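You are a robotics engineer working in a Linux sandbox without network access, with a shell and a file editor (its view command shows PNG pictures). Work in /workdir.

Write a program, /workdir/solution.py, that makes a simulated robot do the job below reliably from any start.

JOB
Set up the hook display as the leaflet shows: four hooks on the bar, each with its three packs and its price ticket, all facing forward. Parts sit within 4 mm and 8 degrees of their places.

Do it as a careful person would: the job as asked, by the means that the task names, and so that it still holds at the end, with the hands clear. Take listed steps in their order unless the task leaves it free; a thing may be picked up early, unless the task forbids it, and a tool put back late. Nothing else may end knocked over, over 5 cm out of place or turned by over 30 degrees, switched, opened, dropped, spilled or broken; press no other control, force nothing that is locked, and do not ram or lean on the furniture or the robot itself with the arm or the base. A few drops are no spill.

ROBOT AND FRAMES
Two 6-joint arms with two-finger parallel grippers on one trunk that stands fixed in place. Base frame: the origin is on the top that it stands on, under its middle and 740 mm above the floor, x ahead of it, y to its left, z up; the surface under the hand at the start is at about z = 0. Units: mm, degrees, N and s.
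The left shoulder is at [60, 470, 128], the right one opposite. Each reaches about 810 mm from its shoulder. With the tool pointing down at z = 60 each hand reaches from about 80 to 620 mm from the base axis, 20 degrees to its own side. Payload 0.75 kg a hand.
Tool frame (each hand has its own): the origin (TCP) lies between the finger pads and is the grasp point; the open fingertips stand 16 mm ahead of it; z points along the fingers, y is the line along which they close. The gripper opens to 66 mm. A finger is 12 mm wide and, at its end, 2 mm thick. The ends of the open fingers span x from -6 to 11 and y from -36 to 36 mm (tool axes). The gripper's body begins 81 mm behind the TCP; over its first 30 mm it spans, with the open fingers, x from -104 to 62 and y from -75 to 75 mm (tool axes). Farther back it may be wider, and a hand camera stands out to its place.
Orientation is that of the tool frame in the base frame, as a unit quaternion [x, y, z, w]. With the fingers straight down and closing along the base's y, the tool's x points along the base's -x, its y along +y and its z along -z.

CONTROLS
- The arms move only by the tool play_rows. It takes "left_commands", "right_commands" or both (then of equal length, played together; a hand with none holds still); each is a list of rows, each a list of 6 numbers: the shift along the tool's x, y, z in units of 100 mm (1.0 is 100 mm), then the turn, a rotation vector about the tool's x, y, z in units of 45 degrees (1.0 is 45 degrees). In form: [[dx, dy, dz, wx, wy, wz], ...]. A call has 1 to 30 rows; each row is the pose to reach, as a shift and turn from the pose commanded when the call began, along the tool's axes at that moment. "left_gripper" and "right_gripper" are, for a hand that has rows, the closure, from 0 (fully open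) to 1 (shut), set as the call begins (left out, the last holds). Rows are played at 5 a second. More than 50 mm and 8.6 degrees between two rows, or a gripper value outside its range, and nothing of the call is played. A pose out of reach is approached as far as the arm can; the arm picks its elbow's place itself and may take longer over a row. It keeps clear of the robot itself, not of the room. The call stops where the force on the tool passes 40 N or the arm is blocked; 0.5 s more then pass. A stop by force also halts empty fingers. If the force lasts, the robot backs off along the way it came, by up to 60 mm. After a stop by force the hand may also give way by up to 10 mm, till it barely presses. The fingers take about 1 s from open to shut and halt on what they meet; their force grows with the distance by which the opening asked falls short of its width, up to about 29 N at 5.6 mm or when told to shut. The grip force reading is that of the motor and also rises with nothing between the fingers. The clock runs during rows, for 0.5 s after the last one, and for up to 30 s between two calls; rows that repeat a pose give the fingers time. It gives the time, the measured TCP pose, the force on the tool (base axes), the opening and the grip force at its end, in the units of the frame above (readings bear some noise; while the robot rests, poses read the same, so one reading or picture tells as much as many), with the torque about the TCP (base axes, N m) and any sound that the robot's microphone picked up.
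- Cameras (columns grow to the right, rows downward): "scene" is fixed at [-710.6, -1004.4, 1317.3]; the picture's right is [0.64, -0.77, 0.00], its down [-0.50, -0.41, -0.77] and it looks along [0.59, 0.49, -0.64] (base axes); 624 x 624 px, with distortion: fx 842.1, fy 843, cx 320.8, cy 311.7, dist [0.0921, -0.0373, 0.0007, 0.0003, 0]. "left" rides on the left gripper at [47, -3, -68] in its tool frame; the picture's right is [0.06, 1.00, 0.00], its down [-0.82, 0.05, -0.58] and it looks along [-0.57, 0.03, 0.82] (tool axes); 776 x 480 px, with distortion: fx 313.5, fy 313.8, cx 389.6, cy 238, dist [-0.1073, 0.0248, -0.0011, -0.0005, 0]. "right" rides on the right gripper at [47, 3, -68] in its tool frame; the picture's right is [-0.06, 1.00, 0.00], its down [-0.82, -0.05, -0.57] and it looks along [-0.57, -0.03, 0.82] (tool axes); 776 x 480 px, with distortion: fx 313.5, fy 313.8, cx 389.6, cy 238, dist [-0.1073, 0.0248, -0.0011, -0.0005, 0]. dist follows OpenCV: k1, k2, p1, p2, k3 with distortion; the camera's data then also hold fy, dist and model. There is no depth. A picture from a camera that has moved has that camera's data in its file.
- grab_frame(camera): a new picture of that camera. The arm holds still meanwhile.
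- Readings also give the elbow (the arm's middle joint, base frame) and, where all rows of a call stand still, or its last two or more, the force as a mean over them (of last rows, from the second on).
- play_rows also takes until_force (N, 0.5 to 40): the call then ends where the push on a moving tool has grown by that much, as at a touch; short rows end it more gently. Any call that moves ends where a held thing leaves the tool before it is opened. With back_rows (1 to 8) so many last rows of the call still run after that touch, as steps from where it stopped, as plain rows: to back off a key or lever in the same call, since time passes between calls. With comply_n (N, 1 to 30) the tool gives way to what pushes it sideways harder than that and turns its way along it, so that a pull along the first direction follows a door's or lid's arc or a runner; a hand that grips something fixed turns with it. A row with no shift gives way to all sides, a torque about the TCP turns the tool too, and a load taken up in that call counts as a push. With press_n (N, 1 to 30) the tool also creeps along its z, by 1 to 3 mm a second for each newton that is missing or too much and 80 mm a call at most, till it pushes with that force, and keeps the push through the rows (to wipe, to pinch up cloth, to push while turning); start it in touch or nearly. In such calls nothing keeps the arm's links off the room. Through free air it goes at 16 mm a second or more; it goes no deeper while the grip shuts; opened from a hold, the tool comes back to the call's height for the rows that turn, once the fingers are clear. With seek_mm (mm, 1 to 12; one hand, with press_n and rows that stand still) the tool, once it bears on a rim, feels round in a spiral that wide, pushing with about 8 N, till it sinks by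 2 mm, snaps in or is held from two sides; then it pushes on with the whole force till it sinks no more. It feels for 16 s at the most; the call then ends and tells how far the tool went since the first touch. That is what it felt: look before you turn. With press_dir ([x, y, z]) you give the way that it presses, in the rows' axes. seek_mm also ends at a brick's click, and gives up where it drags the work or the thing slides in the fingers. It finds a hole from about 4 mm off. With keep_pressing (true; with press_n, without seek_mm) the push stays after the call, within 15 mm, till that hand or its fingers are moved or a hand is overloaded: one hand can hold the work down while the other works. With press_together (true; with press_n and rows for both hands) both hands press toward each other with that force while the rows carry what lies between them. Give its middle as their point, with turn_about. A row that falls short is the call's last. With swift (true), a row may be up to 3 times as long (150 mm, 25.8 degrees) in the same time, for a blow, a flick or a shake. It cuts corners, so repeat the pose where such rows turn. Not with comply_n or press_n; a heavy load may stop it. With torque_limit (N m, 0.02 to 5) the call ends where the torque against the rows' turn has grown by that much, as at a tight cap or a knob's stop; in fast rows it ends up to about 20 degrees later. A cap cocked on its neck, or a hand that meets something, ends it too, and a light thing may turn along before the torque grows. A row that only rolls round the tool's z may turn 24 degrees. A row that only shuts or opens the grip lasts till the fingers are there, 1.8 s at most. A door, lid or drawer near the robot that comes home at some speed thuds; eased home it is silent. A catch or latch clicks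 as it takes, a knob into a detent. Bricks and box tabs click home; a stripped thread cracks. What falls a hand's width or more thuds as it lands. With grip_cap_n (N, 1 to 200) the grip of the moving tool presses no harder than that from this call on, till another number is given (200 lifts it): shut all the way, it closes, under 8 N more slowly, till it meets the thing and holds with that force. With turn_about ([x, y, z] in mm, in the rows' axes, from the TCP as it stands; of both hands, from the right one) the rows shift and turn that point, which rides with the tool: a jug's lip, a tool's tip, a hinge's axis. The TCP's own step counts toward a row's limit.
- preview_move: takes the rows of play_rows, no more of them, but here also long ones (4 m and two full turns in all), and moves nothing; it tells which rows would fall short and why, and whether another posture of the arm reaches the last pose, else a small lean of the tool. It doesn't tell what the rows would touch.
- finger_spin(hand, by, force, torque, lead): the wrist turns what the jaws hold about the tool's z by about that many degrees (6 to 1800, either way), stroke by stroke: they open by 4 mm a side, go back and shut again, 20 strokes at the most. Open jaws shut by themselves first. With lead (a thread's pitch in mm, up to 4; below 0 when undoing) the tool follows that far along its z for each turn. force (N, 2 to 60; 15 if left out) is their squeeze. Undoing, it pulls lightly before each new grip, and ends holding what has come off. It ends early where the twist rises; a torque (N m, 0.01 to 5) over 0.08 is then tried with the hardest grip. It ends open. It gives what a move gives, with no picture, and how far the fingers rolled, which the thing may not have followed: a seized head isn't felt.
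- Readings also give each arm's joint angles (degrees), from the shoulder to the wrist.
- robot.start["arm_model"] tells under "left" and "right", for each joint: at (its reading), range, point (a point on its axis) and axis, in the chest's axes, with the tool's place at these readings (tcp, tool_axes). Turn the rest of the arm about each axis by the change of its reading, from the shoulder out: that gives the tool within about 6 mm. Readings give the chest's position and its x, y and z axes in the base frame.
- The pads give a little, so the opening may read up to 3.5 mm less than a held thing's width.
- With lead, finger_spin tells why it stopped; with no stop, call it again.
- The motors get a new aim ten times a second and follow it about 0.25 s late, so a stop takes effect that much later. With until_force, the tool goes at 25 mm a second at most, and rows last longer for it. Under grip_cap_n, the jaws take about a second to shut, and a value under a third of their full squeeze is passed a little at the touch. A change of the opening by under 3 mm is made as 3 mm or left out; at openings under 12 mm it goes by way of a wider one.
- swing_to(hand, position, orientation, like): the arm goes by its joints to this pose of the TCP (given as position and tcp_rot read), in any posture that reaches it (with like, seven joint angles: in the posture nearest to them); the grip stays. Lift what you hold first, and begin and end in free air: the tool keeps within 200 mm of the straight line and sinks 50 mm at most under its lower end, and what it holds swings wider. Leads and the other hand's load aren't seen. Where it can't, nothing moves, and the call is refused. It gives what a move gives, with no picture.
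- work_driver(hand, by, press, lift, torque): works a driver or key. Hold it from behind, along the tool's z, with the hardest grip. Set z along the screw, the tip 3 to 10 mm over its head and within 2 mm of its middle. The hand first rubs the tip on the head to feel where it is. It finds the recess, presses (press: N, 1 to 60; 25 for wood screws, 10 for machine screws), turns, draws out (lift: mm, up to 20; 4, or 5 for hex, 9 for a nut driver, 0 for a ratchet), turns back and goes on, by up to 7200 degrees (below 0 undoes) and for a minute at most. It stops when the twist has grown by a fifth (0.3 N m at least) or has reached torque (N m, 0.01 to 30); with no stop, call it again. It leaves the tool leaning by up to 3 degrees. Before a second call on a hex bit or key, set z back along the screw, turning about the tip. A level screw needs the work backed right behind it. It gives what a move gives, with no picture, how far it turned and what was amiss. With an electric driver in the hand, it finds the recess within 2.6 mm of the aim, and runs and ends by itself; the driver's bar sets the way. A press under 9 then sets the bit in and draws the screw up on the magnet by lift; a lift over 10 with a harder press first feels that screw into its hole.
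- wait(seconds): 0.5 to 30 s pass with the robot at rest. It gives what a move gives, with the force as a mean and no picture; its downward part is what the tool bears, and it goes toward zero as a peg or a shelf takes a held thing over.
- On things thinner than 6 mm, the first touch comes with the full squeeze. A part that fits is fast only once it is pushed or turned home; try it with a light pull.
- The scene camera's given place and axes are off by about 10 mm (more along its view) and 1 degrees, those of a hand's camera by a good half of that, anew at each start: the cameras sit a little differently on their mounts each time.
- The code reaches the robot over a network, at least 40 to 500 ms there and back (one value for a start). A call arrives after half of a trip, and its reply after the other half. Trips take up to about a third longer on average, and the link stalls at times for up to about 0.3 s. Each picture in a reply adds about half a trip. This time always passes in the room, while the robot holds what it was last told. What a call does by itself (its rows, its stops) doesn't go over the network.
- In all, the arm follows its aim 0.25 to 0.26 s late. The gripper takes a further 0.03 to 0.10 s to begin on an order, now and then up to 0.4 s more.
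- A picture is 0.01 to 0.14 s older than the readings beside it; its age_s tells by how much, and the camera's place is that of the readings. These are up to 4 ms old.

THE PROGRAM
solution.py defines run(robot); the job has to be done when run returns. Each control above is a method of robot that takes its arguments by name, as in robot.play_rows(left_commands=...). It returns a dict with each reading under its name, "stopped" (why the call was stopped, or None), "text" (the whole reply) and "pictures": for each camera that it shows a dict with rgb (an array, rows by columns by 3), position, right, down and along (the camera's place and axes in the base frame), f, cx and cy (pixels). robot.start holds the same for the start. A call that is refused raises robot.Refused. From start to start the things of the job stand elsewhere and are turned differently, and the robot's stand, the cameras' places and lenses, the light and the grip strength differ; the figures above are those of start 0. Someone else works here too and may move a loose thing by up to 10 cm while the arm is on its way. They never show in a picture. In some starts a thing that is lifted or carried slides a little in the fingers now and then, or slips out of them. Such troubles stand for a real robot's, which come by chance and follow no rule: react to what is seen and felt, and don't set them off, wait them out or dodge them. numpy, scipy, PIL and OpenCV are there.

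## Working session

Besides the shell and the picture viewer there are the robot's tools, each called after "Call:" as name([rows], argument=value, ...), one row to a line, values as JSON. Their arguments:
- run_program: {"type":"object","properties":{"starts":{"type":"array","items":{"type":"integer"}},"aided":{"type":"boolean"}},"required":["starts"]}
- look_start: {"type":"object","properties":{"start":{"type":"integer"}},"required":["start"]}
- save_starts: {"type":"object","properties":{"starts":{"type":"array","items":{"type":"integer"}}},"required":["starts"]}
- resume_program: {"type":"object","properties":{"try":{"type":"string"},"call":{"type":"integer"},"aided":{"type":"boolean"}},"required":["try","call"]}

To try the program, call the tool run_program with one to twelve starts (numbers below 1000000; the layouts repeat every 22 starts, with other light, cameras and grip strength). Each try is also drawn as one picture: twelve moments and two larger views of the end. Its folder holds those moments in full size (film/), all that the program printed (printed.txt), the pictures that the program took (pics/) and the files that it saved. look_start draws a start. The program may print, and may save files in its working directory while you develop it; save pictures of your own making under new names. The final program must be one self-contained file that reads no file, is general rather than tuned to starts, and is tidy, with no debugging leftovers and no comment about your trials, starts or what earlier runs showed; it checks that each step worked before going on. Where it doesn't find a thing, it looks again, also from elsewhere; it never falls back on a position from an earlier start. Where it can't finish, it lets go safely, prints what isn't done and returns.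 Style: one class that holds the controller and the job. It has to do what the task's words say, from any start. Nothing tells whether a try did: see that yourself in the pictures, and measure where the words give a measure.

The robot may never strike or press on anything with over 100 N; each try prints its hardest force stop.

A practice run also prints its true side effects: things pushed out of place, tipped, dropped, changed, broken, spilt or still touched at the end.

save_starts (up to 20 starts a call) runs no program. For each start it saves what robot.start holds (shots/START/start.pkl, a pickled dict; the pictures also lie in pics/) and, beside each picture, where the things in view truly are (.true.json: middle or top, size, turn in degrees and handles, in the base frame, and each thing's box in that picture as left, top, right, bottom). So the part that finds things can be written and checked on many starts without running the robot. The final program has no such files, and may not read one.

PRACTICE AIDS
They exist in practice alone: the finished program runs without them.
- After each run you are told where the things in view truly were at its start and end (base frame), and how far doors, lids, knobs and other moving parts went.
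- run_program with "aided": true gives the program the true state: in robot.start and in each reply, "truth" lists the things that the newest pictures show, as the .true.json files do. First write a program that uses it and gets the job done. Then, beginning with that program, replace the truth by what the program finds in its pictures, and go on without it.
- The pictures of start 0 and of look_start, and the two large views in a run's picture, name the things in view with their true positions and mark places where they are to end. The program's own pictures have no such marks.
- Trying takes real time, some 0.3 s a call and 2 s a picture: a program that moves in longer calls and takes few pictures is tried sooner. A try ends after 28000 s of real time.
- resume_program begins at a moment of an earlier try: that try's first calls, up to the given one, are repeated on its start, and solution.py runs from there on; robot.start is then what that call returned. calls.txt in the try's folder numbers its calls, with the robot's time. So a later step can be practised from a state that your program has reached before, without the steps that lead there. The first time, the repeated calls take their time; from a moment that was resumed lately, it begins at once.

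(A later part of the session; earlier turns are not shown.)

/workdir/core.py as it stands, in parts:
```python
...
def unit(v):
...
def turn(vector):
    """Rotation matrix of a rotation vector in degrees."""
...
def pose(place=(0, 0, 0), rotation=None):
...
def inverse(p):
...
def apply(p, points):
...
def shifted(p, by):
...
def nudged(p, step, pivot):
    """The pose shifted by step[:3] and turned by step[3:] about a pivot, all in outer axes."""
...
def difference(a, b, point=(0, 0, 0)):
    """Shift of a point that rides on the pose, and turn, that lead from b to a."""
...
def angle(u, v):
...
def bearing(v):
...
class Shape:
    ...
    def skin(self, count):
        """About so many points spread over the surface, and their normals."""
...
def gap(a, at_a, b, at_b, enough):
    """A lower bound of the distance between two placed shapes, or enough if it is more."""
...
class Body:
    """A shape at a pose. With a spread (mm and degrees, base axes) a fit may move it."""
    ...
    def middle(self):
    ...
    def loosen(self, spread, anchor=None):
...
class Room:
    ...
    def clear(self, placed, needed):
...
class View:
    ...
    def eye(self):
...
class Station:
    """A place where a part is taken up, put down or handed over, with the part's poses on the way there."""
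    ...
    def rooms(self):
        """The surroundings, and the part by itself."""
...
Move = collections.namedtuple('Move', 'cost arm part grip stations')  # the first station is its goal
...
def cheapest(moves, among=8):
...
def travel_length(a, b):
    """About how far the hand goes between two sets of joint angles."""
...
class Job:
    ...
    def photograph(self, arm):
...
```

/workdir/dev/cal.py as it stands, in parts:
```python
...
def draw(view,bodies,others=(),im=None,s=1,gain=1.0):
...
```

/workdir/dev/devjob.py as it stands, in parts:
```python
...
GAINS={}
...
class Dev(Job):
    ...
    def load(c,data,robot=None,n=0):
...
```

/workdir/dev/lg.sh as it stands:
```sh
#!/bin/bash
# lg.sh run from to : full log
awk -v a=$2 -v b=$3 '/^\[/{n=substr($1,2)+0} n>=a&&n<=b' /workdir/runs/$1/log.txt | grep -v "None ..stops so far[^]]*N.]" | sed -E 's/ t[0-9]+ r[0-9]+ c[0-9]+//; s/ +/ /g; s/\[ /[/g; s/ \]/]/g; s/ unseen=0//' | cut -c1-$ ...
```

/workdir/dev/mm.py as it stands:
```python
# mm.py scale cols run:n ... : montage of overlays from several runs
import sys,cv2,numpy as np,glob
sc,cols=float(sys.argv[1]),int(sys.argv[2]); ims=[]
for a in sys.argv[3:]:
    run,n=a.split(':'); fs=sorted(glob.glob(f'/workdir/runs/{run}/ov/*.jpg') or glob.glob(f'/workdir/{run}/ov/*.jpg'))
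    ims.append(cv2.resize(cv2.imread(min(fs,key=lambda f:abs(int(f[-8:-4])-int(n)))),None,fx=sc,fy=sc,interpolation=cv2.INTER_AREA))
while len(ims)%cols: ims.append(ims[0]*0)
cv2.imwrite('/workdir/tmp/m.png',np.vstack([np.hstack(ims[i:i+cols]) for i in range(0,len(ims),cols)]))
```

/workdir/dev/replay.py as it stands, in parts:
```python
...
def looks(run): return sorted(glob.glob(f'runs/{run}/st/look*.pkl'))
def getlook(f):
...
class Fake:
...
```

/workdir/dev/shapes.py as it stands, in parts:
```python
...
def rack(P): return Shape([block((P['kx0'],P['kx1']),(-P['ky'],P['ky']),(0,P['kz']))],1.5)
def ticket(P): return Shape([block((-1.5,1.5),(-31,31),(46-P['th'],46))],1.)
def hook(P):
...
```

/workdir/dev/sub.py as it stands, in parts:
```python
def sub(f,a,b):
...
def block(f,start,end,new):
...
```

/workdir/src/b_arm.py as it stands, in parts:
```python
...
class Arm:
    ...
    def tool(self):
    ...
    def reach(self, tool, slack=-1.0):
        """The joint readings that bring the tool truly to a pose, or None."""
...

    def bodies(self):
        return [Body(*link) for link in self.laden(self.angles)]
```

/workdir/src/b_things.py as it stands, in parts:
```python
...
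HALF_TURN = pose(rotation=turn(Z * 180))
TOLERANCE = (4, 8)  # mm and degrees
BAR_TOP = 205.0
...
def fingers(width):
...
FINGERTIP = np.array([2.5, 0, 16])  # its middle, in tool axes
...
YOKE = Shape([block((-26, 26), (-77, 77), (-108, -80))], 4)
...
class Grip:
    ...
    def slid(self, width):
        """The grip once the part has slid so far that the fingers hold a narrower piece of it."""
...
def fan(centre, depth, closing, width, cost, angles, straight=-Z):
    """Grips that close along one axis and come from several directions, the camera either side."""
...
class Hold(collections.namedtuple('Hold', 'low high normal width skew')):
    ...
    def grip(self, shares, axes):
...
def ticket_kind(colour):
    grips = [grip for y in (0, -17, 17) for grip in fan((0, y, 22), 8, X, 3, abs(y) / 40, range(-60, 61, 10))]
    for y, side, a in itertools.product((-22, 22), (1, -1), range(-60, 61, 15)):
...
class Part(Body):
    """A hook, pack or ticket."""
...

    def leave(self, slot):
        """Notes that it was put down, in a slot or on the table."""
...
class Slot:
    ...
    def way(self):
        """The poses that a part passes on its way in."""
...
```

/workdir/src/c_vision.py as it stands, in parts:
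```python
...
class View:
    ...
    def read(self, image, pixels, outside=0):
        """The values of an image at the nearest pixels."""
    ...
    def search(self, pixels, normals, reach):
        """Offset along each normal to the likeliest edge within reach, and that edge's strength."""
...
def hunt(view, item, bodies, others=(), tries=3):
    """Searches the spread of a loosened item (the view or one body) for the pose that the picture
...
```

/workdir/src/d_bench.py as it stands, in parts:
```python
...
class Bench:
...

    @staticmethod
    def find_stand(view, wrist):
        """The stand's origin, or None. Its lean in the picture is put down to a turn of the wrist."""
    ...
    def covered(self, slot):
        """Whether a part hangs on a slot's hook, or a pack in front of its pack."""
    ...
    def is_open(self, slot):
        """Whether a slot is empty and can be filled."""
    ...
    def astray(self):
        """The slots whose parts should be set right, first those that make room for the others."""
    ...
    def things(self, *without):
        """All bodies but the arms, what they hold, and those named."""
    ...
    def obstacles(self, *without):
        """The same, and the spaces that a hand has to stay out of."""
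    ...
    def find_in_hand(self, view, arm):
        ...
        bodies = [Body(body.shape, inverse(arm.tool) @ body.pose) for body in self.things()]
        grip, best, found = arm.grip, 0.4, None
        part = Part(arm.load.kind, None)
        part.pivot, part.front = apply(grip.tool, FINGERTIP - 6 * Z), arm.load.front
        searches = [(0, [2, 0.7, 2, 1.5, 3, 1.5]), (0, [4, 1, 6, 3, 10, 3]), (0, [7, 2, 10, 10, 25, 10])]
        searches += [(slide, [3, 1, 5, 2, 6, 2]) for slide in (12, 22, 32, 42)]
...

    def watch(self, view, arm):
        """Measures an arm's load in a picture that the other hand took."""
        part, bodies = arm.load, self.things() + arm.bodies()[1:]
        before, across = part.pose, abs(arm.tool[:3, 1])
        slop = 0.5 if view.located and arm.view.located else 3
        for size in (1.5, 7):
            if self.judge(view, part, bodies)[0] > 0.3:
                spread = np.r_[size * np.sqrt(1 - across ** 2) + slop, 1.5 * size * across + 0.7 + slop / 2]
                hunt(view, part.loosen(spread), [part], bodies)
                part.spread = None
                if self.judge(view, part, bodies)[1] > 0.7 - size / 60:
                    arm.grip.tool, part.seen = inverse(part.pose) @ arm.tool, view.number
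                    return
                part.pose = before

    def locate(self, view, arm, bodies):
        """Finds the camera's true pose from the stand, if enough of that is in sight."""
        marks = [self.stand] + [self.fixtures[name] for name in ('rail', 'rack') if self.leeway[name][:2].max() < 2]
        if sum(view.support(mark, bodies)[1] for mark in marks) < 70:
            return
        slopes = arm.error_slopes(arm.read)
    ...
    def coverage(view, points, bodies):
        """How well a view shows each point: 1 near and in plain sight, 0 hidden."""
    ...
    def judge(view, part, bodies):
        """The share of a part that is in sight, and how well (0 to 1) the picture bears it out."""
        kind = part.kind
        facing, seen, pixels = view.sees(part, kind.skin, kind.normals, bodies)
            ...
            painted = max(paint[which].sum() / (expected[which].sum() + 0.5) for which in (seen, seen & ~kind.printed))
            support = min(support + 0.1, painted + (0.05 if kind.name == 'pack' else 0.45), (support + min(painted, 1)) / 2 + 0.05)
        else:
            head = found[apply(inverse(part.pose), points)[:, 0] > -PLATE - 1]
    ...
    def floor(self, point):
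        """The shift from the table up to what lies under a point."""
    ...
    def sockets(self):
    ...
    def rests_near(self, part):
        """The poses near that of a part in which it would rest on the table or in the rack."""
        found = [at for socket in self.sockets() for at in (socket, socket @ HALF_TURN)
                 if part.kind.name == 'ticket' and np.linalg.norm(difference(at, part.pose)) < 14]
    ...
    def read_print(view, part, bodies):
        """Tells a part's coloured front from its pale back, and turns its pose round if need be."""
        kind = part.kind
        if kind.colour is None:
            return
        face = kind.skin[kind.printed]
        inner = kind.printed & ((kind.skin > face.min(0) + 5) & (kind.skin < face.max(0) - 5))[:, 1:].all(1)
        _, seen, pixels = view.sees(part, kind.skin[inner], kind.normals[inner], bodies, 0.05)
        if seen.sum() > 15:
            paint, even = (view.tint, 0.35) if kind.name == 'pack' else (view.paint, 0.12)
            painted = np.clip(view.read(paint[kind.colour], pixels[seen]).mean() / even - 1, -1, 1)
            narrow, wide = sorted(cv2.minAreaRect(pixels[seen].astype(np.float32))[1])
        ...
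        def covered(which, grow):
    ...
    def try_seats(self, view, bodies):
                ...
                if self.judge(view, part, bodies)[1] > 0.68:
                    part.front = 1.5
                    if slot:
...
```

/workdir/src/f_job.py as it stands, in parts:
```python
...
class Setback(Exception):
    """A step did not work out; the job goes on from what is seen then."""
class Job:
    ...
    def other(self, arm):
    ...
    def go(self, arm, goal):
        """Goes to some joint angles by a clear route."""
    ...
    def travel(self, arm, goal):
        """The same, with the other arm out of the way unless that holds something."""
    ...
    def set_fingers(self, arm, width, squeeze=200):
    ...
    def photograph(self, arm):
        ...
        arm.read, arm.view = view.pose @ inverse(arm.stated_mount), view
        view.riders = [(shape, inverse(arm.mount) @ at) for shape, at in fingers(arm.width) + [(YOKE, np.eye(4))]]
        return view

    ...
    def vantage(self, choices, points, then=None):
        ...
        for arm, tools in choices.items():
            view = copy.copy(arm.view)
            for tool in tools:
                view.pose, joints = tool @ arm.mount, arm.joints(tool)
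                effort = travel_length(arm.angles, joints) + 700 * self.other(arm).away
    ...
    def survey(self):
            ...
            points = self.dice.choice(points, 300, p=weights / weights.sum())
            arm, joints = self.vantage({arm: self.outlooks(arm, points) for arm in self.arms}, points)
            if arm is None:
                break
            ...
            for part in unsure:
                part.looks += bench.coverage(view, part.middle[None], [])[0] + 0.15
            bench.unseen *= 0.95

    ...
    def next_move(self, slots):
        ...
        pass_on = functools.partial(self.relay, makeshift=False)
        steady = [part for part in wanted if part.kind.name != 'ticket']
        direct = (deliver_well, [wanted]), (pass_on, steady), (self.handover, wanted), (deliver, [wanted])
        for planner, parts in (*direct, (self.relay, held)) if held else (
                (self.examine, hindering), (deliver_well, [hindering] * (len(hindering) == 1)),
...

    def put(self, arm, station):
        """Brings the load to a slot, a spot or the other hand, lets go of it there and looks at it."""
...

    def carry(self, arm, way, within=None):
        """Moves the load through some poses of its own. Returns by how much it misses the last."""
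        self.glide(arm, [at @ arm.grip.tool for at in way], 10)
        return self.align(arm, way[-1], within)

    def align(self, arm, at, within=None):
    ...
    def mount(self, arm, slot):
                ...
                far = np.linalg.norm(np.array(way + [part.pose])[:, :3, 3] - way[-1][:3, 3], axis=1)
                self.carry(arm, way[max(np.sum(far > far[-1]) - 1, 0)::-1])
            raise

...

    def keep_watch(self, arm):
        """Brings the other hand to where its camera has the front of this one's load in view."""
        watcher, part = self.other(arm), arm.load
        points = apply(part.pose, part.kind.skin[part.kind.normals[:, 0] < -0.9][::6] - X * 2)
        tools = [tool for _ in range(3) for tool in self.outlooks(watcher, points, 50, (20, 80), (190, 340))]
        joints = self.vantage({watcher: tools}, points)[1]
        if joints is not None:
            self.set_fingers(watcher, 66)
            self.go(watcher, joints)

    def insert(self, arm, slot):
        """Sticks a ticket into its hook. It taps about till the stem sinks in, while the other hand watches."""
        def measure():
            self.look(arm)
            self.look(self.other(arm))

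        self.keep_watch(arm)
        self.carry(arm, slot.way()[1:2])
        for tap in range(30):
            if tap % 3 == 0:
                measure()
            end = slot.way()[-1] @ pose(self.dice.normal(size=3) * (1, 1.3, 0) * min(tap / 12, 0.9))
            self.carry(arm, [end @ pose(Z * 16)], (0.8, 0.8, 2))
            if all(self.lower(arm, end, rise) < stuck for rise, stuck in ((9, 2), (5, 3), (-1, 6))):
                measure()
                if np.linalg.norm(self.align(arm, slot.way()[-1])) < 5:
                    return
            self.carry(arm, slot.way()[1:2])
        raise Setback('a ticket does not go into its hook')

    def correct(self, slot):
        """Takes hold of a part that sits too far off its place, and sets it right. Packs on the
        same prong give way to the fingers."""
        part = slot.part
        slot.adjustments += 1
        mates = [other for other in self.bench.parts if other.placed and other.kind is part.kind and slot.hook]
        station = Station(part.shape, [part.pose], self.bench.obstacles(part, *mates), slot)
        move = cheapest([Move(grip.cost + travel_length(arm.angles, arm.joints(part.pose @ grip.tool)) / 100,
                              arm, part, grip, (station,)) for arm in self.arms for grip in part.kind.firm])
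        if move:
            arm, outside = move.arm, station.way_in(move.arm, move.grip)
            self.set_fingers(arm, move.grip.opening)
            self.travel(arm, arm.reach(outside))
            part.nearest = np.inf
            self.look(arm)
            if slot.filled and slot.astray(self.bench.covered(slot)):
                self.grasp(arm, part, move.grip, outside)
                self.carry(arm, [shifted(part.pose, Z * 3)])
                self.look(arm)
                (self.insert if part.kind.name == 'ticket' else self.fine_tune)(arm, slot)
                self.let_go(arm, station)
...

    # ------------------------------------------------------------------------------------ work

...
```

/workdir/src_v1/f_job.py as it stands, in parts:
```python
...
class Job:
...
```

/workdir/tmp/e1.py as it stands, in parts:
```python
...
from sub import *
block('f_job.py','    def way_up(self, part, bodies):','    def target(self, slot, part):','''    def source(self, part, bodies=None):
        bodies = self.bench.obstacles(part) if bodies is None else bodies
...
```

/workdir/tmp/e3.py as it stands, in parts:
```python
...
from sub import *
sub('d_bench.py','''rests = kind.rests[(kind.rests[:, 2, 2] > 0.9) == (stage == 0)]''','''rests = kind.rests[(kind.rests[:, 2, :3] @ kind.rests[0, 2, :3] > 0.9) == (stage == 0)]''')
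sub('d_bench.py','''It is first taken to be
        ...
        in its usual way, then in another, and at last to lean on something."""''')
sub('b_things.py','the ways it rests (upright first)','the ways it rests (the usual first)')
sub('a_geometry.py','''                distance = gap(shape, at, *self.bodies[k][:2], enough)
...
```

```bash
cd /workdir && cat > tmp/e.py <<'E'
import sys; sys.path.insert(0,'dev')
from sub import *
# judge
sub('d_bench.py',"""            support = min(support + 0.1, painted + (0.05 if kind.name == 'pack' else 0.45), (support + min(painted, 1)) / 2 + 0.05)
""","""            strictly = min(support + 0.1, painted + (0.05 if kind.name == 'pack' else 0.45), (support + min(painted, 1)) / 2 + 0.05)
            support = max(strictly, support - 0.2) if part.trusted else strictly
""")
sub('d_bench.py','''how well (0 to 1) the picture bears it out."""''','''how well (0 to 1) the picture bears it out.
        One that is known to be there may have lost its colour in a sheen."""''')
sub('d_bench.py',"""        grip, best, found = arm.grip, 0.4, None
        part = Part(arm.load.kind, None)
        part.pivot, part.front = apply(grip.tool, FINGERTIP - 6 * Z), arm.load.front
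""","""        part, grip, best, found = copy.copy(arm.load), arm.grip, 0.4, None
        part.pivot = apply(grip.tool, FINGERTIP - 6 * Z)
""")
block('d_bench.py','''        """Tells a part's coloured front''',"        face = kind.skin[kind.printed]",'''        """Tells a part's coloured front from its pale back, and turns its pose round if need be.
        A sheen can make the front pale, and a like part close by can colour the back."""
        kind = part.kind
        if kind.colour is None or any(gap(part.shape, part.pose, body.shape, body.pose, 6) < 6
                                      for body in bodies if body.shape is part.shape and body is not part):
            return
''')
sub('d_bench.py',"(view.tint, 0.35) if","(view.tint, 0.25) if")
sub('d_bench.py',"/ even - 1, -1, 1)","/ even - 1, -0.5, 1)")
sub('d_bench.py',"part.front = 1.5","part.front = 0.5 if slot else 3")
block('d_bench.py',"        found = [at for socket in self.sockets()","    @staticmethod\n    def read_print",'''        ticket = part.kind.name == 'ticket'
        likenesses = [part.pose] + [part.pose @ HEADSTAND] * ticket
        found = [at for socket in self.sockets() for at in (socket, socket @ HALF_TURN)
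                 if ticket and any(np.linalg.norm(difference(at, like)) < 14 for like in likenesses)]
        if found:
            return found
        twins = (np.eye(4), HALF_TURN)[:2 if part.kind.colour else 1]
        for like, rest, twin in itertools.product(likenesses, part.kind.rests, twins):
            rest = self.floor(part.middle) @ rest @ twin
            if angle(rest[2, :3], like[2, :3]) < 13 and abs(rest[2, 3] - like[2, 3]) < 10:
                spin = like[:3, :3] @ rest[:3, :3].T
                at = pose(rotation=turn(Z * bearing(spin[:2, 0] + spin[1::-1, 1] * [1, -1]))) @ rest
                at = shifted(at, difference(like, at, part.shape.middle)[:3] * [1, 1, 0])
                if not any(np.allclose(at, other) for other in found):
                    found.append(at)
        return found

''')
sub('d_bench.py',"""The poses near that of a part in which it would rest on the table or in the rack.""","""The poses that look much like that of a part and in which it would rest on the table or in the rack.""")
sub('b_things.py',"""TOLERANCE = (4, 8)""","""HEADSTAND = pose(Z * 33, turn(X * 180))  # of a ticket: its card stays where it is
TOLERANCE = (4, 8)""")
sub('b_things.py','''    def leave(self, slot):''','''    def shows_face(self, camera):
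        """Whether a camera at some pose sees its front or back, rather than its edge."""
        return abs(unit(camera[:3, 3] - self.middle) @ self.pose[:3, 0]) > 0.35

    def leave(self, slot):''')
sub('f_job.py',"""            arm, joints = self.vantage({arm: self.outlooks(arm, points) for arm in self.arms}, points)
""","""            unread = next((part for part in unsure if part.trusted), None)
            choices = {arm: [tool for tool in self.outlooks(arm, points) if not unread or unread.shows_face(tool @ arm.mount)]
                       for arm in self.arms}
            arm, joints = self.vantage(choices, points)
""")
sub('f_job.py',"""                part.looks += bench.coverage(view, part.middle[None], [])[0] + 0.15
""","""                telling = not part.trusted or part.shows_face(view.pose)
                part.looks += bench.coverage(view, part.middle[None], [])[0] * telling + 0.15
""")
E
python tmp/e.py; dev/build.sh; dev/ev.sh 032_start46 640 1300 | cut -c1-140; dev/lg.sh 032_start46 735 790 | cut -c1-150
```

```text
[680 t1404] MOVE right red ticket [469 -438 26] -> red ticket cost 0.7 a [0. 0.5 -0.9] c [1. 0. 0.] plan 0.4s
[717 t1457] MOVE right green ticket [413 -437 26] -> green ticket cost 4.1 a [0. 0.9 -0.5] c [-1. -0. -0.] plan 0.2s
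[968 t1768] SETBACK a ticket does not go into its hook
[968 t1768] MOVE right green ticket [434 111 248] -> [224 19 265] HANDOVER cost 0.3 a [0. 1. -0.1] c [-1. 0. -0.] plan 0.7s
[970 t1775] REPLY stopped in row 10 (right hand): the force on the tool passed its limit at 40 N 
[970 t1775] SETBACK the right arm was stopped
[970 t1775] MOVE right green ticket [435 97 247] -> [225 3.9 240] HANDOVER cost 0.3 a [0. 1. -0.1] c [-1. 0. -0.] plan 0.7s
[987 t1811] MOVE left green ticket [218 8.1 273 ] -> green ticket cost 1.0 a [0. -0.3 -0.9] c [1. 0. -0.] plan 0.0s
[1143 t2036] REPLY None ['heard: thud']
[1167 t2099] CORRECT red pack 3 [-13 -1.1 -3. -0.5 0. 0.3]
[1183 t2125] CORRECTED red pack 3 [-2. -0.1 -2.4 -0.3 0.7 -0.1] | true lint sheet pack [352, -60, 132] yaw -90 tilt 1
[1183 t2125] CORRECT hook 1 [0.1 -17 1.9 -15 -2.5 0.2]
[1200 t2156] CORRECTED hook 1 [-0.5 -0.3 -1.7 0.1 -1.8 -0.1] | true display hook [384, 120, 196] yaw -90 tilt 2
[1205 t2172] CORRECT green pack 2 [5.4 -0.6 -1.5 -0.2 0.3 0.3]
[1220 t2195] CORRECTED green pack 2 [-0.5 0.4 -1.8 0.4 0.1 0.1] | true scourer pack [381, 120, 147] yaw -90 tilt 1
[1225 t2208] CORRECT green pack 1 [4.5 -0. -0.2 -0.1 -0.3 0. ]
[1238 t2230] CORRECTED green pack 1 [-1.1 -0.1 -1.3 -0.9 0.9 -0.1] | true scourer pack [409, 120, 147] yaw -90 tilt 0
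[1238 t2230] NO MOVE for ['green pack 3'] missing []
[1238 t2230] NO MOVE for ['green pack 3'] missing []
[736] carry to [434.5 111.7 239.4] miss [-0.6 0.2 -8.8] F=[7.2 6.7 4.2]
[737] look right 0.2s loc=1 [0.3 -0.4 0.2 0. -0. 0.1] unseen=28 inhand=[-0. 0. 0. -0. -0. -0.] w=2.1
[738] look left 0.6s loc=1 [-0.8 0.8 0.7 -0.2 -0.1 -0.1] unseen=28 watch=[-0.2 -11.9 -16.2 -22.5 -0. 0.2] True
[740] settle((0.8, 0.8, 2)) [-0.1 0.8 1.5 0.3 -0. 0.2] -> [-0.1 0.5 0.5 -0. -0.1 0.3] in 1
[740] carry to [434.5 111.7 237.4] miss [-0.1 0.5 0.5] F=[-0.5 0. 0.3]
[741] lower to [435.2 111.7 221.4] +9 miss [1.5 -0.2 -8.8] F=[-1. -0.8 3.1]
[742] carry to [434.5 111.7 239.4] miss [-0.3 -0.2 -2.2] F=[-3.8 -3.4 -1.9]
[743] settle((0.8, 0.8, 2)) [-0.2 0.2 0.1 -0.1 0.1 0.1] -> [-0.2 0.2 0.1 -0.1 0.1 0.1] in 0
[743] carry to [434.6 111.7 237.4] miss [-0.2 0.2 0.1] F=[0. 0.7 2.3]
[744] lower to [435.3 111.7 221.4] +9 miss [-0.6 -0.1 -8.5] F=[1.9 1.4 2.9]
[745] carry to [434.5 111.7 239.4] miss [-0.1 0.2 1.3] F=[-2.3 -2.7 -1.5]
[746] settle((0.8, 0.8, 2)) [0.1 0.5 0.3 -0.1 0.1 -0.2] -> [0.1 0.5 0.3 -0.1 0.1 -0.2] in 0
[746] carry to [434.3 111.9 237.3] miss [0.1 0.5 0.3] F=[-0.2 0.2 0.3]
[747] lower to [434.9 112. 221.4] +9 miss [-0.6 0.3 -8.] F=[0.1 -0.5 3.5]
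[748] carry to [434.5 111.7 239.4] miss [-0.4 0.5 1.6] F=[-2.6 -2.6 -2.5]
[749] look right 0.2s loc=0 unseen=28 inhand=[0. -0.3 -0. 0.1 -0. -0.8] w=2.1
[750] look left 0.5s loc=1 [-0.4 0.2 0.1 -0. -0. 0.] unseen=28 watch=[0.2 -1.5 3.7 -0.7 0.3 0.3] True
[754] settle((0.8, 0.8, 2)) [-2.7 1.5 -6.7 -0.4 0.4 0.3] -> [-0. 1.1 -9.4 -1.2 0.3 -0.9] in 3
[754] carry to [434.8 112. 237.4] miss [-0. 1.1 -9.4] F=[-3.8 -4. 1.2]
[755] lower to [435.5 112.1 221.4] +9 miss [-3. 0.7 -17.] F=[3.3 1.7 4.]
[756] carry to [434.5 111.7 239.4] miss [-1.7 0.7 -4.9] F=[4. 3.6 1.]
[760] settle((0.8, 0.8, 2)) [0.3 0.6 -6.5 -0.4 0.1 0.1] -> [0.3 0.5 -6.6 -0.4 -0.3 0.1] in 3
[760] carry to [434.7 111.5 237.4] miss [0.3 0.5 -6.6] F=[-3. -4.6 1.5]
[761] lower to [435.3 111.6 221.4] +9 miss [0.1 -0.1 -17.] F=[0.9 0.6 4.7]
[762] carry to [434.5 111.7 239.4] miss [-1.4 0.4 -3.9] F=[-4.1 -3.9 0.1]
[766] settle((0.8, 0.8, 2)) [-2.9 0. -7.9 -0.8 0.4 0.3] -> [1. 0.1 -6.5 -0.5 0. -1.1] in 3
[766] carry to [434.4 111.7 237.3] miss [1. 0.1 -6.5] F=[-4.2 -3.1 1.6]
[767] lower to [435. 111.8 221.4] +9 miss [-1.3 -0.3 -16.2] F=[1.1 0.5 4.4]
[768] carry to [434.5 111.7 239.4] miss [-0.6 0. -3.4] F=[-2. -3.1 1.8]
[769] look right 0.2s loc=0 unseen=28 inhand=[-0. 0.6 0. 0.7 0. 0.2] w=2.1
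[770] look left 0.5s loc=1 [-0.4 0.2 0.2 0. -0. 0.] unseen=28 watch=[-0.2 0.5 -0.1 0.3 0.5 0.8] True
[774] settle((0.8, 0.8, 2)) [-1.3 0.3 -5.7 -0.5 0.5 0.2] -> [0.2 0.3 -5.4 -0.5 -0.5 0.1] in 3
[774] carry to [434.7 112.4 237.4] miss [0.2 0.3 -5.4] F=[-2.3 -1.8 2.8]
[775] lower to [435.3 112.5 221.4] +9 miss [0.7 0.1 -14.4] F=[0.2 1.3 4.3]
[776] carry to [434.5 111.7 239.4] miss [-1.6 -0.2 -1.4] F=[-4. -3.7 0.9]
[784] settle((0.8, 0.8, 2)) [-0.2 -0.1 -3.5 0.1 0.3 0.] -> [-0.1 0.3 -2.7 0.3 0.1 0.2] in 7
[784] carry to [433.9 112. 237.3] miss [-0.1 0.3 -2.7] F=[-1.1 -1.9 2.1]
[785] lower to [434.5 112. 221.3] +9 miss [-1.2 -0.4 -13.7] F=[1.6 2.9 4.7]
[786] carry to [434.5 111.7 239.4] miss [-2.2 -0.8 -1.9] F=[-4.2 -3.9 1.1]
```

```bash
cd /workdir && dev/lg.sh 032_start46 717 735 | cut -c1-140; dev/lg.sh 032_start46 960 1010 | cut -c1-140; python dev/mm.py 0.5 3 032_start46:738 032_start46:750 032_start46:958 032_start46:1000 032_start46:1012 032_start46:1142
```

```text
[717] look right 0.4s loc=1 [0. 0.9 -0.4 -0.1 -0.2 0.1] unseen=28
[717] PUT red ticket [435.1 -67.3 230.4] err [-1.5 0.7 -0.6 0. -1.6 -0.1] seen True | true red price ticket [433.0, -60.0, 232.0] yaw -90.0 
[717] MOVE right green ticket [413.6 -437.8 26.9] -> green ticket cost 4.1 approach [0. 0.9 -0.5] closing [-1. -0. -0.] plan 0.2s
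[723] look right 0.3s loc=1 [0.4 -0.3 0. 0.1 0.1 0.1] unseen=28
[726] look right 0.3s loc=1 [1.2 -0.6 1. 0. 0. 0.3] unseen=28
[727] settle(1.6) [-0.5 -0.8 0.2 -0. -0. -0.2] -> [-0.5 -0.8 0.2 -0. -0. -0.2] in 0
[730] look right 0.3s loc=1 [0.1 -0.2 -0.2 0. -0. -0.] unseen=28 inhand=[-0. 1.3 0. 0.8 0. 0.8] w=2.4
[730] took green ticket w 2.4
[733] look right 0.2s loc=1 [0.8 0.1 1. 0.1 0. 0.] unseen=28 inhand=[-0. 0.2 0. -0.1 -0. -0.1] w=2.1
[960] lower to [435.9 111.9 221.4] +9 miss [-2. -0.2 -15.4] F=[5.1 3.9 10.9]
[961] carry to [434.5 111.7 239.4] miss [0. -0. -2.8] F=[-2.4 -2.7 6.9]
[965] settle((0.8, 0.8, 2)) [-2.4 0.7 -5.1 -0.4 0.4 0.1] -> [0.8 0.4 -5.4 -0.5 0.3 -0.6] in 3
[965] carry to [433.3 112.4 237.3] miss [0.8 0.4 -5.4] F=[-3.1 -2.6 9.4]
[966] lower to [433.9 112.4 221.3] +9 miss [-2.6 0.2 -15.] F=[5.1 3.8 11.4]
[967] carry to [434.5 111.7 239.4] miss [-0.4 -0.3 -2.2] F=[-4.5 -4.7 6.8]
[968] carry to [434. 111.7 251.3] miss [-0.2 0.5 12.9] F=[-1.2 -1.9 3.8]
[968] SETBACK a ticket does not go into its hook
[968] Setback: a ticket does not go into its hook.
[968] MOVE right green ticket [434. 111.6 248.4] -> [224.9 19.7 265.4] HANDOVER cost 0.3 approach [0. 1. -0.1] closing [-1. 0. -0.] plan 0.7
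[970 t1775] REPLY stopped in row 10 (right hand): the force on the tool passed its limit at 40 N (the readings are from after the stop); the
[970] SETBACK the right arm was stopped
[970] Setback: the right arm was stopped.
[970] MOVE right green ticket [435. 97.8 247.4] -> [225.8 3.9 240.5] HANDOVER cost 0.3 approach [0. 1. -0.1] closing [-1. 0. -0.] plan 0.7s
[972] look right 0.2s loc=0 unseen=27 inhand=[0. 0.7 0. 0.5 0. -0.4] w=2.1
[973] carry to [225.8 3.9 240.5] miss [3.2 0.2 0.2] F=[-4.1 -4.9 -2.7]
[974] look right 0.1s loc=0 unseen=26 inhand=[0. 0.1 0. 0.1 -0. -0.3] w=2.1
[977] look left 2.2s loc=1 [-0. -1.6 0.7 0.1 0.1 0.3] unseen=25 watch=[0. 0. 0. 0. 0. 0.] False
[980] look left 3.1s loc=1 [0.4 0.6 0.3 -0. 0.1 -0.1] unseen=24 watch=[1.4 -2.3 22.1 -4.4 -3. -0.2] True
[982] look left 1.5s loc=1 [0.5 0.5 -1. 0. -0.1 -0.] unseen=24 watch=[-0.6 0.9 3.1 -0.3 -1.9 -0.8] True
[983] settle(1.6) [0.6 -0.3 0.9 -0. -0.1 -0.1] -> [0.6 -0.3 0.9 -0. -0.1 -0.1] in 0
[987] look left 1.0s loc=1 [-0.3 0.2 -0.2 0. -0.1 -0.] unseen=24 inhand=[-0. 0.4 -0. 0. -0. 0.2] w=2.1
[987] took green ticket w 2.1
[987] MOVE left green ticket [218.6 8.1 273.] -> green ticket cost 1.0 approach [0. -0.3 -0.9] closing [1. 0. -0.] plan 0.0s
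[992] look left 2.5s loc=1 [0.1 0.1 0.2 -0. -0. 0.1] unseen=20 inhand=[-0. 0.1 0. 0.7 -0. 0.4] w=2.1
[993] carry to [434. 100. 251.6] miss [-0.3 -0.2 -0.3] F=[-5. 4.1 -3.5]
[994] look left 2.5s loc=1 [-0.2 -0.1 0.4 -0. 0. 0.] unseen=19 inhand=[-0. 0.1 0. -0.2 -0. -0.3] w=2.1
[998] carry to [434.6 100. 239.4] miss [0. 0.3 -4.9] F=[5.2 -3.8 3.8]
[999] look left 2.4s loc=1 [-0.1 0.1 0.2 0. 0. -0.] unseen=19 inhand=[0. -0.2 0. 0.1 -0. 0.2] w=2.1
[1000] look right 0.6s loc=1 [0.3 -0.5 -0.6 0.1 -0.1 0.] unseen=19 watch=[0. 0. 0. 0. 0. 0.] False
```

View /workdir/tmp/m.png

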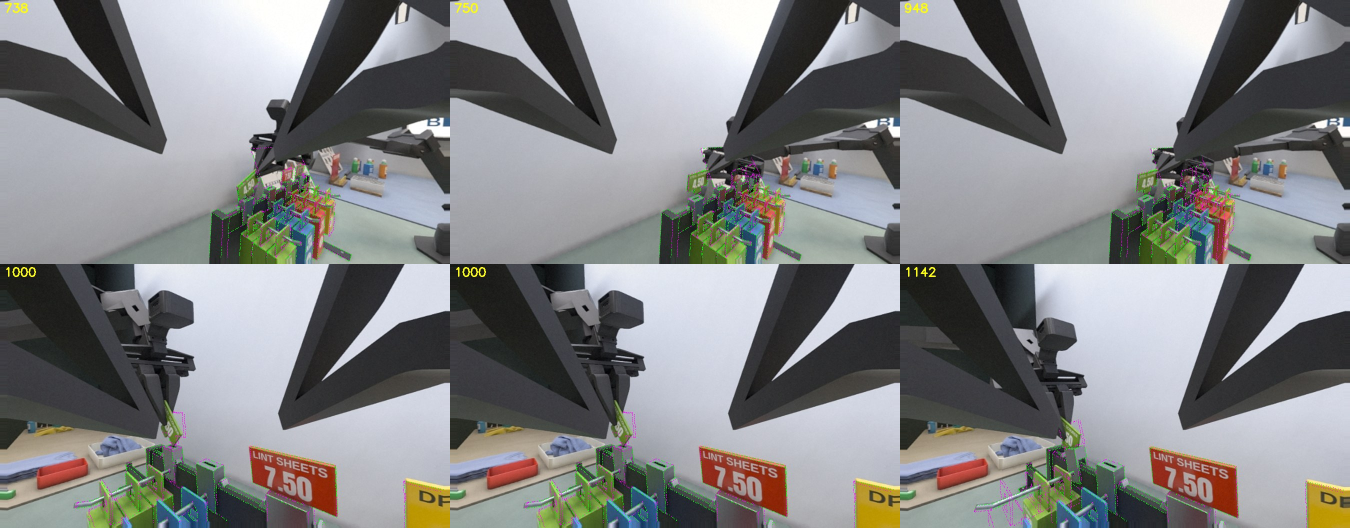

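```bash
cd /workdir && cat > dev/tk.py <<'E'
import re,glob,numpy as np,sys
for f in sorted(g for a in sys.argv[1:] for g in glob.glob(f'runs/{a}*/log.txt')):
    out=[]; cur=None
    for l in open(f):
        m=re.search(r'MOVE (\w)\w+ (\w)\w+ ticket.*?(HANDOVER)? cost ([\d.]+)',l)
        if m: cur=[m.group(1).upper()+m.group(2),m.group(4),'H' if m.group(3) else '',0,'']; out.append(cur)
        elif 'MOVE' in l: cur=None
        if cur:
            if '+9 miss' in l: cur[3]+=1
            if 'SETBACK' in l: cur[4]+='!'+('slip' if 'slipped' in l else 'x')
            m=re.search(r'watch=\[(.*?)\] (\w+)',l)
            if m:
                v=np.array(m.group(1).split(),float)
                if m.group(2)=='False': cur[4]+='?'
                elif np.linalg.norm(v)>5: cur[4]+=f'({np.linalg.norm(v[:3]):.0f}/{np.linalg.norm(v[3:]):.0f})'
    if out: print(f[5:-8],' | '.join(' '.join(str(x) for x in c if x!='') for c in out)[:330])
E
python dev/tk.py 026 032
```

```text
026_start1 Ry 1.0 1 | Rr 0.7 1 | Rg 2.1 H 0 | Lg 0.0 1 | Rb 2.1 H 0 | Lb 0.0 1
026_start11 Ry 1.0 2 | Rr 0.7 0 !x | Rr 0.7 0 !slip | Rg 2.1 H 0 | Lg 0.0 1 | Rb 1.8 1
026_start15 Ry 1.0 1 | Rr 1.3 1 | Rg 4.2 1 | Rb 2.2 H 0 | Lb 0.2 1
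026_start16 Ry 0.3 1 | Rr 0.4 1 | Rb 1.3 1 | Rg 3.0 H 0 | Lg 0.0 1
026_start4 Ry 0.9 2 | Rr 0.9 1 | Rb 1.3 1 | Rg 3.6 H 0 | Lg 0.0 13
026_start7 Ry 0.9 1 | Rr 1.0 2 | Rb 1.3 1 | Rg 3.6 H 0 | Lg 0.0 1
032_start44 Ry 1.1 2 | Rr 1.4 2 | Rg 2.1 H 0 | Lg 0.0 1 | Rb 1.9 H 0 | Lb 0.5 1
032_start46 Ry 0.4 1 | Rr 0.7 2 | Rg 4.1 30 (20/23)!x | Rg 0.3 H 0 !x | Rg 0.3 H 0 ?(22/5) | Lg 1.0 13 ????????
032_start49 Ry 0.3 1 | Rr 1.0 3 | Rb 1.3 1 | Rg 3.6 H 0 | Lg 0.0 1
032_start50 Rr 0.3 1 | Rb 1.3 1 | Rg 3.6 H 0 | Lg 0.0 1 | Ry 5.4 H 0 | Ly 0.1 H 0 | Ry 0.1 1
032_start52 Ry 1.4 1 | Rr 3.2 1 | Rg 2.1 H 0 | Lg 0.0 2 | Rb 6.6 H 0 | Lb 0.0 1
032_start54 Rr 1.6 1 | Rb 6.7 H 0 | Lb 0.0 1 | Ry 6.2 H 0 | Ly 2.0 1 | Rg 3.0 H 0 | Lg 0.0 1 (6/3)
032_start56 Ry 1.3 2 | Rr 4.0 1 | Rg 2.1 H 0 | Lg 0.0 4 | Rb 2.1 H 0 | Lb 0.0 2
032_start57 Ry 0.5 1 | Rr 1.3 1 | Rb 3.6 H 0 | Lb 0.0 1 | Rg 3.6 H 0 | Lg 0.0 2
032_start61 Ry 0.3 1 | Rr 0.9 1 | Rb 1.3 2 | Rg 4.3 1
032_start62 Ry 0.3 1 | Rr 1.0 1 | Rb 1.3 1 | Rg 3.6 H 0 | Lg 0.0 1
```

```bash
cd /workdir && cat > tmp/e.py <<'E'
import sys; sys.path.insert(0,'dev')
from sub import *
sub('b_arm.py','''    def bodies(self):
        return [Body''','''    def riders(self):
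        """What the camera sees of its own hand, with poses in the camera's frame."""
        return [(shape, inverse(self.mount) @ at) for shape, at in fingers(self.width) + [(YOKE, np.eye(4))]]

    def bodies(self):
        return [Body''')
sub('f_job.py',"        view.riders = [(shape, inverse(arm.mount) @ at) for shape, at in fingers(arm.width) + [(YOKE, np.eye(4))]]\n","        view.riders = arm.riders()\n")
sub('f_job.py',"""            view = copy.copy(arm.view)
""","""            view = copy.copy(arm.view)
            view.riders = arm.riders()
""")
sub('b_things.py',"""    def shows_face(self, camera):
""","""    def shows_face(self, camera, least=0.35):
""")
sub('b_things.py',"@ self.pose[:3, 0]) > 0.35","@ self.pose[:3, 0]) > least")
sub('b_things.py',"fan((0, y, 22), 8, X, 3,","fan((0, y, 17), 8, X, 3,")
block('d_bench.py','    def watch(','    def locate(','''    def watch(self, view, arm):
        """Measures an arm's load, which may have swung round in the fingers, in a picture that the other hand took."""
        part, bodies = arm.load, self.things() + arm.bodies()[1:]
        before, across, best = part.pose, abs(arm.tool[:3, 1]), 0.58
        slop = 0.5 if view.located and arm.view.located else 3
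        if self.judge(view, part, bodies)[0] < 0.3:
            return
        for size, swing in [(1.5, 0)] + [(7, swing) for swing in (0, 25, -25, 50, -50, 75, -75, 100, -100)]:
            spread = np.r_[size * np.sqrt(1 - across ** 2) + slop, 1.5 * size * across + 0.7 + slop / 2]
            trial = copy.copy(part)
            trial.pose = nudged(before, np.r_[0, 0, 0, arm.tool[:3, 1] * swing], apply(arm.tool, FINGERTIP))
            hunt(view, trial.loosen(spread), [trial], bodies)
            share, match = self.judge(view, trial, bodies)
            if share > 0.25 and match - 0.05 * bool(swing) > best:
                best, part.pose, part.seen = match, trial.pose, view.number
                arm.grip.tool = inverse(part.pose) @ arm.tool
            if best > 0.72:
                break

''')
block('f_job.py','    def put(self','    def carry(','''    def keep_watch(self, arm):
        """Brings the other hand to where its camera faces this one's load."""
        watcher, part = self.other(arm), arm.load
        self.set_fingers(watcher, 66)
        points = apply(part.pose, part.kind.skin[part.kind.normals[:, 0] < -0.9][::6] * 1.3 - X * 2)
        tools = [tool for _ in range(5) for tool in self.outlooks(watcher, points, 50, (20, 80), (190, 340))
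                 if part.shows_face(tool @ watcher.mount, 0.6)]
        joints = self.vantage({watcher: tools}, points)[1]
        if joints is not None:
            self.go(watcher, joints)

    def find_load(self, arm):
        """Whether the pictures show just how the load is held. For a ticket, that takes the other hand's camera."""
        part, watcher, view = arm.load, self.other(arm), self.look(arm)
        for attempt in range(4 if part.kind.name == 'ticket' else 0):
            if attempt or not watcher.away:
                self.keep_watch(arm)
            view = self.look(watcher)
            if part.seen == view.number:
                break
        return part.seen == view.number

    def reassess(self, arm, station):
        """Looks at the load and at where it is to go. Returns that station as it is then known."""
        part, slot = arm.load, station.slot
        if slot is None:
            self.look(arm)
        elif not self.find_load(arm):
            arm.grip = arm.grip.slid(arm.width)
            raise Setback(f'the {part.kind} does not show in the hand')
        station = Station(part.shape, slot.way() if slot else station.way, self.bench.obstacles(), slot)
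        free = self.bench.is_open(slot) if slot else station.rooms[0].clear([(part.shape, station.way[0])], 10)
        if not free or station.way_in(arm, arm.grip) is None:
            raise Setback(f'the {part.kind} cannot be put down as it is held')
        return station

    def put(self, arm, station):
        """Brings the load to a slot, a spot or the other hand, lets go of it there and looks at it."""
        part, slot, taking = arm.load, station.slot, station.taking
        self.travel(arm, arm.reach(station.way[0] @ arm.grip.tool))
        for _ in range(4):
            station = self.reassess(arm, station)
            miss = np.linalg.norm(difference(station.way[0], part.pose, part.shape.middle))
            if miss < 6:
                break
            if miss < 15:
                self.carry(arm, station.way[:1])
            else:
                self.travel(arm, arm.reach(station.way[0] @ arm.grip.tool))
        if taking:
            self.take(taking.arm, part, taking.grip)
            return
        if slot:
            self.mount(arm, slot)
        else:
            self.set_down(arm, station.way[-1])
        self.let_go(arm, station)
        self.look(arm)

''')
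sub('f_job.py','''Returns by how much it misses the last."""
''','''Returns by how much it misses the last."""
        if np.linalg.norm(difference(way[0], arm.load.pose)[3:]) > 25:
            raise Setback(f'the {arm.load.kind} has turned in the hand')
''')
sub('f_job.py',"                self.carry(arm, way[max(np.sum(far > far[-1]) - 1, 0)::-1])\n","""                back = way[max(np.sum(far > far[-1]) - 1, 0)::-1]
                self.carry(arm, [pose(at[:3, 3], part.pose[:3, :3]) for at in back], 3)
""")
block('f_job.py','''    def keep_watch(self, arm):
        """Brings the other hand to where its camera has''','    # ------------------------------------------------------------------------------------ work','''    def insert(self, arm, slot):
        """Sticks a ticket into its hook. It taps about till the stem sinks in, while the other hand watches."""
        target = self.target(slot, arm.load)
        for tap in range(24):
            self.carry(arm, slot.way()[1:2])
            if tap % 3 == 0:
                self.reassess(arm, target)
            end = slot.way()[-1] @ pose(self.dice.normal(size=3) * (1, 1.3, 0) * min(tap / 12, 0.9))
            if np.linalg.norm(self.carry(arm, [end @ pose(Z * 16)], (0.8, 0.8, 2))) > 5:
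                break
            if all(self.lower(arm, end, rise) < stuck for rise, stuck in ((9, 2), (5, 3), (-1, 6))):
                if self.find_load(arm) and np.linalg.norm(self.align(arm, slot.way()[-1])) < 5:
                    return
        raise Setback('a ticket does not go into its hook')

    def correct(self, slot):
        """Takes hold of a part that sits too far off its place, and sets it right. Packs on the
        same prong give way to the fingers. A ticket is drawn out, to be stuck in anew."""
        part = slot.part
        slot.adjustments += 1
        if part.kind.name == 'ticket':
            if move := cheapest(self.pickups(part)):
                self.take(move.arm, part, move.grip)
            return
        mates = [other for other in self.bench.parts if other.placed and other.kind is part.kind and slot.hook]
        station = Station(part.shape, [part.pose], self.bench.obstacles(part, *mates), slot)
        move = cheapest([Move(grip.cost + travel_length(arm.angles, arm.joints(part.pose @ grip.tool)) / 100,
                              arm, part, grip, (station,)) for arm in self.arms for grip in part.kind.firm])
        if move:
            arm, outside = move.arm, station.way_in(move.arm, move.grip)
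            self.set_fingers(arm, move.grip.opening)
            self.travel(arm, arm.reach(outside))
            part.nearest = np.inf
            self.look(arm)
            if slot.filled and slot.astray(self.bench.covered(slot)):
                self.grasp(arm, part, move.grip, outside)
                try:
                    self.carry(arm, [shifted(part.pose, Z * 3)])
                    self.look(arm)
                    self.fine_tune(arm, slot)
                finally:
                    if arm.load:
                        self.let_go(arm, station)
                self.look(arm)

''')
sub('f_job.py',"""        steady = [part for part in wanted if part.kind.name != 'ticket']
        direct = (deliver_well, [wanted]), (pass_on, steady), (self.handover, wanted), (deliver, [wanted])
""","""        direct = ((deliver_well, [wanted]), (pass_on, [part for part in wanted if part.kind.name != 'ticket']),
                  (self.handover, [part for part in wanted if len(part.snags) < 4 or not held]), (deliver, [wanted]))
""")
E
python tmp/e.py; dev/build.sh; dev/ev.sh 032_start53 | cut -c1-140; dev/ev.sh 032_start58 | cut -c1-140
```

```text
[10 t18] ready True [436 -25 -0. ] [array([8.3, 7.8, -6.8, -0.5, 0.3, -0.3]), array([2.3, -5.6, -1.2, -0.1, -0.3, -0. ])]
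[44 t154] MOVE right red pack [303 94 66] -> [256 44 101] cost 1.0 a [0.7 0. -0.7] c [0. 1. 0.] plan 14s
[65 t199] MOVE right blue pack [393 -99 61] -> [206 -130 91] cost 2.7 a [0. 0.7 -0.7] c [-1. -0. -0.] plan 16s
[81 t239] MOVE left hook [427 506 23 ] -> hook 1 cost 2.9 a [0.2 0. -1. ] c [-0. -1. -0.] plan 14s
[106 t298] MOVE left hook [669 197 23] -> hook 2 cost 3.4 a [0. -0.5 -0.9] c [1. 0. 0.] plan 19s
[134 t356] MOVE left hook [609 491 22] -> [167 127 31] cost 3.5 a [0.3 0. -1. ] c [-0. -1. -0.] plan 20s
[152 t406] MOVE right hook [131 94 16 ] -> hook 4 cost 2.7 a [0.2 0. -1. ] c [0. 1. 0.] plan 19s
[182 t473] NO MOVE for ['hook 3'] missing []
[182 t473] NO MOVE for ['hook 3'] missing []
 if COUNT['nomove']>1: raise SystemError('dev cap')
SystemError: dev cap
[14 t22] ready True [372 -52 0. ] [array([0., 0., 0., 0., 0., 0.]), array([2.5, -1.9, -7.5, 0.4, 0.1, -0.1])]
[44 t141] MOVE right red pack [204 -142 66] -> [167 -132 101] cost 0.4 a [0.3 0. -1. ] c [0. 1. 0.] plan 3.6s
[60 t169] MOVE right yellow pack [327 -110 57] -> [92 -207 81] cost 3.0 a [-0.5 0. -0.9] c [0. 1. 0.] plan 2.7s
[77 t205] MOVE left green pack [293 -5.3 51] -> [142 167 71] cost 1.7 a [-0.3 0. -1. ] c [0. 1. 0.] plan 2.5s
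[96 t247] MOVE left hook [238 453 22] -> hook 1 cost 2.1 a [0.2 0. -1. ] c [0. 1. 0.] plan 0.6s
[117 t281] MOVE left hook [341 339 22] -> hook 2 cost 2.9 a [0.6 0. -0.8] c [0. 1. 0.] plan 0.7s
[141 t322] MOVE left hook [579 271 22] -> [148 -44 31] cost 5.9 a [0. 0. -1.] c [0. 1. 0.] plan 2.0s
[159 t357] MOVE right hook [116 -83 15] -> hook 4 cost 4.4 a [-0.1 0. -1. ] c [0. 1. 0.] plan 1.2s
[181 t400] MOVE left hook [425 358 48] -> [302 -118 30 ] cost 10 a [0.4 0.5 -0.8] c [0. -0.9 -0.5] plan 25s
[188 t438] SETBACK the hand no longer fits at a hook
[188 t438] MOVE left red pack [580 398 66] -> [167 -32 101] cost 2.4 a [0.3 0. -1. ] c [0. 1. 0.] plan 22s
[205 t490] MOVE left hook [425 359 49] -> [176 17 253] HANDOVER cost 3.5 a [0.6 0.5 -0.6] c [0. 0.8 0.7] plan 5.4s
[213 t513] REPLY stopped in row 4 (left hand): the held thing left the tool
[215 t517] SETBACK a hook slipped out of the left hand
[223 t541] MOVE left hook [423 362 49] -> [308 -134 31] cost 5.5 a [0.4 0. -0.9] c [0. 1. 0.] plan 1.7s
[227 t552] SETBACK the hand no longer fits at a hook
[227 t552] MOVE left hook [424 361 47] -> [275 -57 30 ] cost 8.7 a [0.5 -0.3 -0.8] c [-0. -0.9 0.3] plan 27s
[238 t598] SETBACK the fingers missed a hook
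[240 t602] MOVE left hook [424 361 49] -> [153 25 226] HANDOVER cost 4.9 a [0.8 0.4 -0.5] c [0. 0.8 0.6] plan 5.3s
[251 t626] SETBACK the fingers missed a hook
[251 t626] MOVE left hook [425 363 49] -> [115 18 232] HANDOVER cost 8.5 a [0.5 -0.3 -0.8] c [-0. -0.9 0.3] plan 12s
[262 t656] SETBACK the fingers missed a hook
[264 t661] MOVE left hook [424 361 49] -> [98 -33 31] cost 9.3 a [0. 0. -1.] c [1. 0. 0.] plan 1.3s
[276 t687] REPLY stopped in row 3 (left hand): the held thing left the tool
[278 t690] SETBACK a hook slipped out of the left hand
[283 t705] MOVE left hook [455 372 16] -> [241 91 31] cost 7.2 a [-0.5 0. -0.9] c [0. 1. 0.] plan 7.4s
[297 t733] SETBACK the fingers missed a hook
[334 t870] NO MOVE for ['hook 3'] missing ['hook']
[344 t908] MOVE left hook [425 387 59 ] -> [270 512 30 ] cost 17 a [0.5 -0.4 -0.8] c [0. -0.9 0.5] plan 18s
[356 t947] SETBACK the fingers missed a hook
 if COUNT[str(e)]>4 or sum(COUNT.values())>12: raise SystemError('dev cap')
SystemError: dev cap
```

```bash
cd /workdir && cat > dev/fcal.py <<'E'
from replay import *
ims=[]
for run in sys.argv[1:]:
    out=[]
    for f in looks(run)[:8]:
        name,pic,st,tr=getlook(f); s=Dev.load(st); arm=s.arms[name=='right']
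        if s.bench is not None: break
        s.robot=Fake(); s.robot.pic=pic; arm.gains=GAINS[name]; v=Job.photograph(s,arm)
        if arm.read[2,2]<-.7: continue
        v.pose,v.riders=arm.stated_mount,[]; F=[Body(*x) for x in fingers(arm.width)]
        sh=hunt(v,v.loosen([6,6,6,.4,.4,.4]),F); d=difference(v.pose,arm.stated_mount)
        out.append(f'{name[0]} {sh:.2f} {d[:3]}')
        if sh<.85: ims.append(draw(v,F,gain=1.3))
    print(run,*out)
if ims: cv2.imwrite('tmp/a.png',cv2.resize(np.hstack(ims[:3]),None,fx=.6,fy=.6,interpolation=cv2.INTER_AREA))
E
python dev/fcal.py $(ls runs | grep -E "^(032|026|024)_")
```

```text
024_start10 l 1.00 [-2.1  3.4  1.9] r 1.00 [-8.7  3.3 -2.4]
024_start11 l 1.00 [-0.7  4.9  2.1] r 1.00 [-2.4 -0.2 -4.7]
024_start3 l 1.00 [ 7.3  2.1 -2.8] r 1.00 [-4.5 -0.3 -0.1]
024_start7 l 1.00 [ 6.9 -0.4 -8. ] r 1.00 [-4.7  3.6 10. ]
026_start1 l 1.00 [ 1.4 -2.3  5.8] r 1.00 [-3.2  4.4  0.4]
026_start11 l 1.00 [-0.7  4.9  2.1] r 1.00 [-2.4 -0.2 -4.7]
026_start15 l 1.00 [-1.7  3.2 -1.7] r 0.78 [ 9.4  8.6 -4.3] r 1.00 [10.2  9.9 -7. ]
026_start16 l 1.00 [ 2.7 -1.6 -9. ] r 1.00 [-5.3 -3.7  5. ]
026_start19 l 1.00 [-1.3 -2.2  1.9] r 1.00 [-5.9  3.3 12.3]
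026_start3 l 1.00 [ 7.3  2.1 -2.8] r 1.00 [-4.5 -0.3 -0.1]
026_start4 l 1.00 [ 0.5 -5.6 10.8] r 1.00 [ 7.2  6.2 -6.8]
026_start7 l 1.00 [ 6.9 -0.4 -8. ] r 1.00 [-4.7  3.6 10. ]
032_start44 l 1.00 [-2.3  2.5 -2.7] r 1.00 [4.2 0.9 1.6]
032_start46 l 1.00 [ 0.8 -2.2  2. ] r 0.68 [-9.1 -2.6  6.8] r 0.70 [-9.3 -2.7  7. ] r 0.72 [-9.3 -2.8  6.9]
032_start49 l 1.00 [-4.1  4.5  5.6] r 1.00 [-7.8  1.7 10.3]
032_start50 l 1.00 [ 3.1  0.4 -2.4] r 1.00 [ 3.2  2.3 -3.2]
032_start52 l 1.00 [-6.9  3.5  4.4] r 1.00 [ 5.5  3.7 -1.9]
032_start53 l 1.00 [ 8.3  7.8 -6.8] r 1.00 [ 2.3 -5.6 -1.2]
032_start54 l 1.00 [-0.9  3.   1. ] r 1.00 [2.8 3.4 2.7]
032_start56 l 1.00 [3.8 6.1 0.8] r 1.00 [1.1 6.6 0. ]
032_start57 l 1.00 [-5.3 -2.3  4.8] r 1.00 [-5.1 -3.  16. ]
032_start58 l 0.10 [-14.   -0.5  11.3] l 0.10 [-14.   -0.5  11.3] l 0.10 [-14.   -0.5  11.3] r 1.00 [ 2.5 -1.9 -7.5]
032_start61 l 1.00 [-2.8  3.5  6.3] r 1.00 [ 3.9 -1.4  4. ]
032_start62 l 1.00 [ 0.2 -0.3  1.7] r 1.00 [-5.   0.3  7. ]
```

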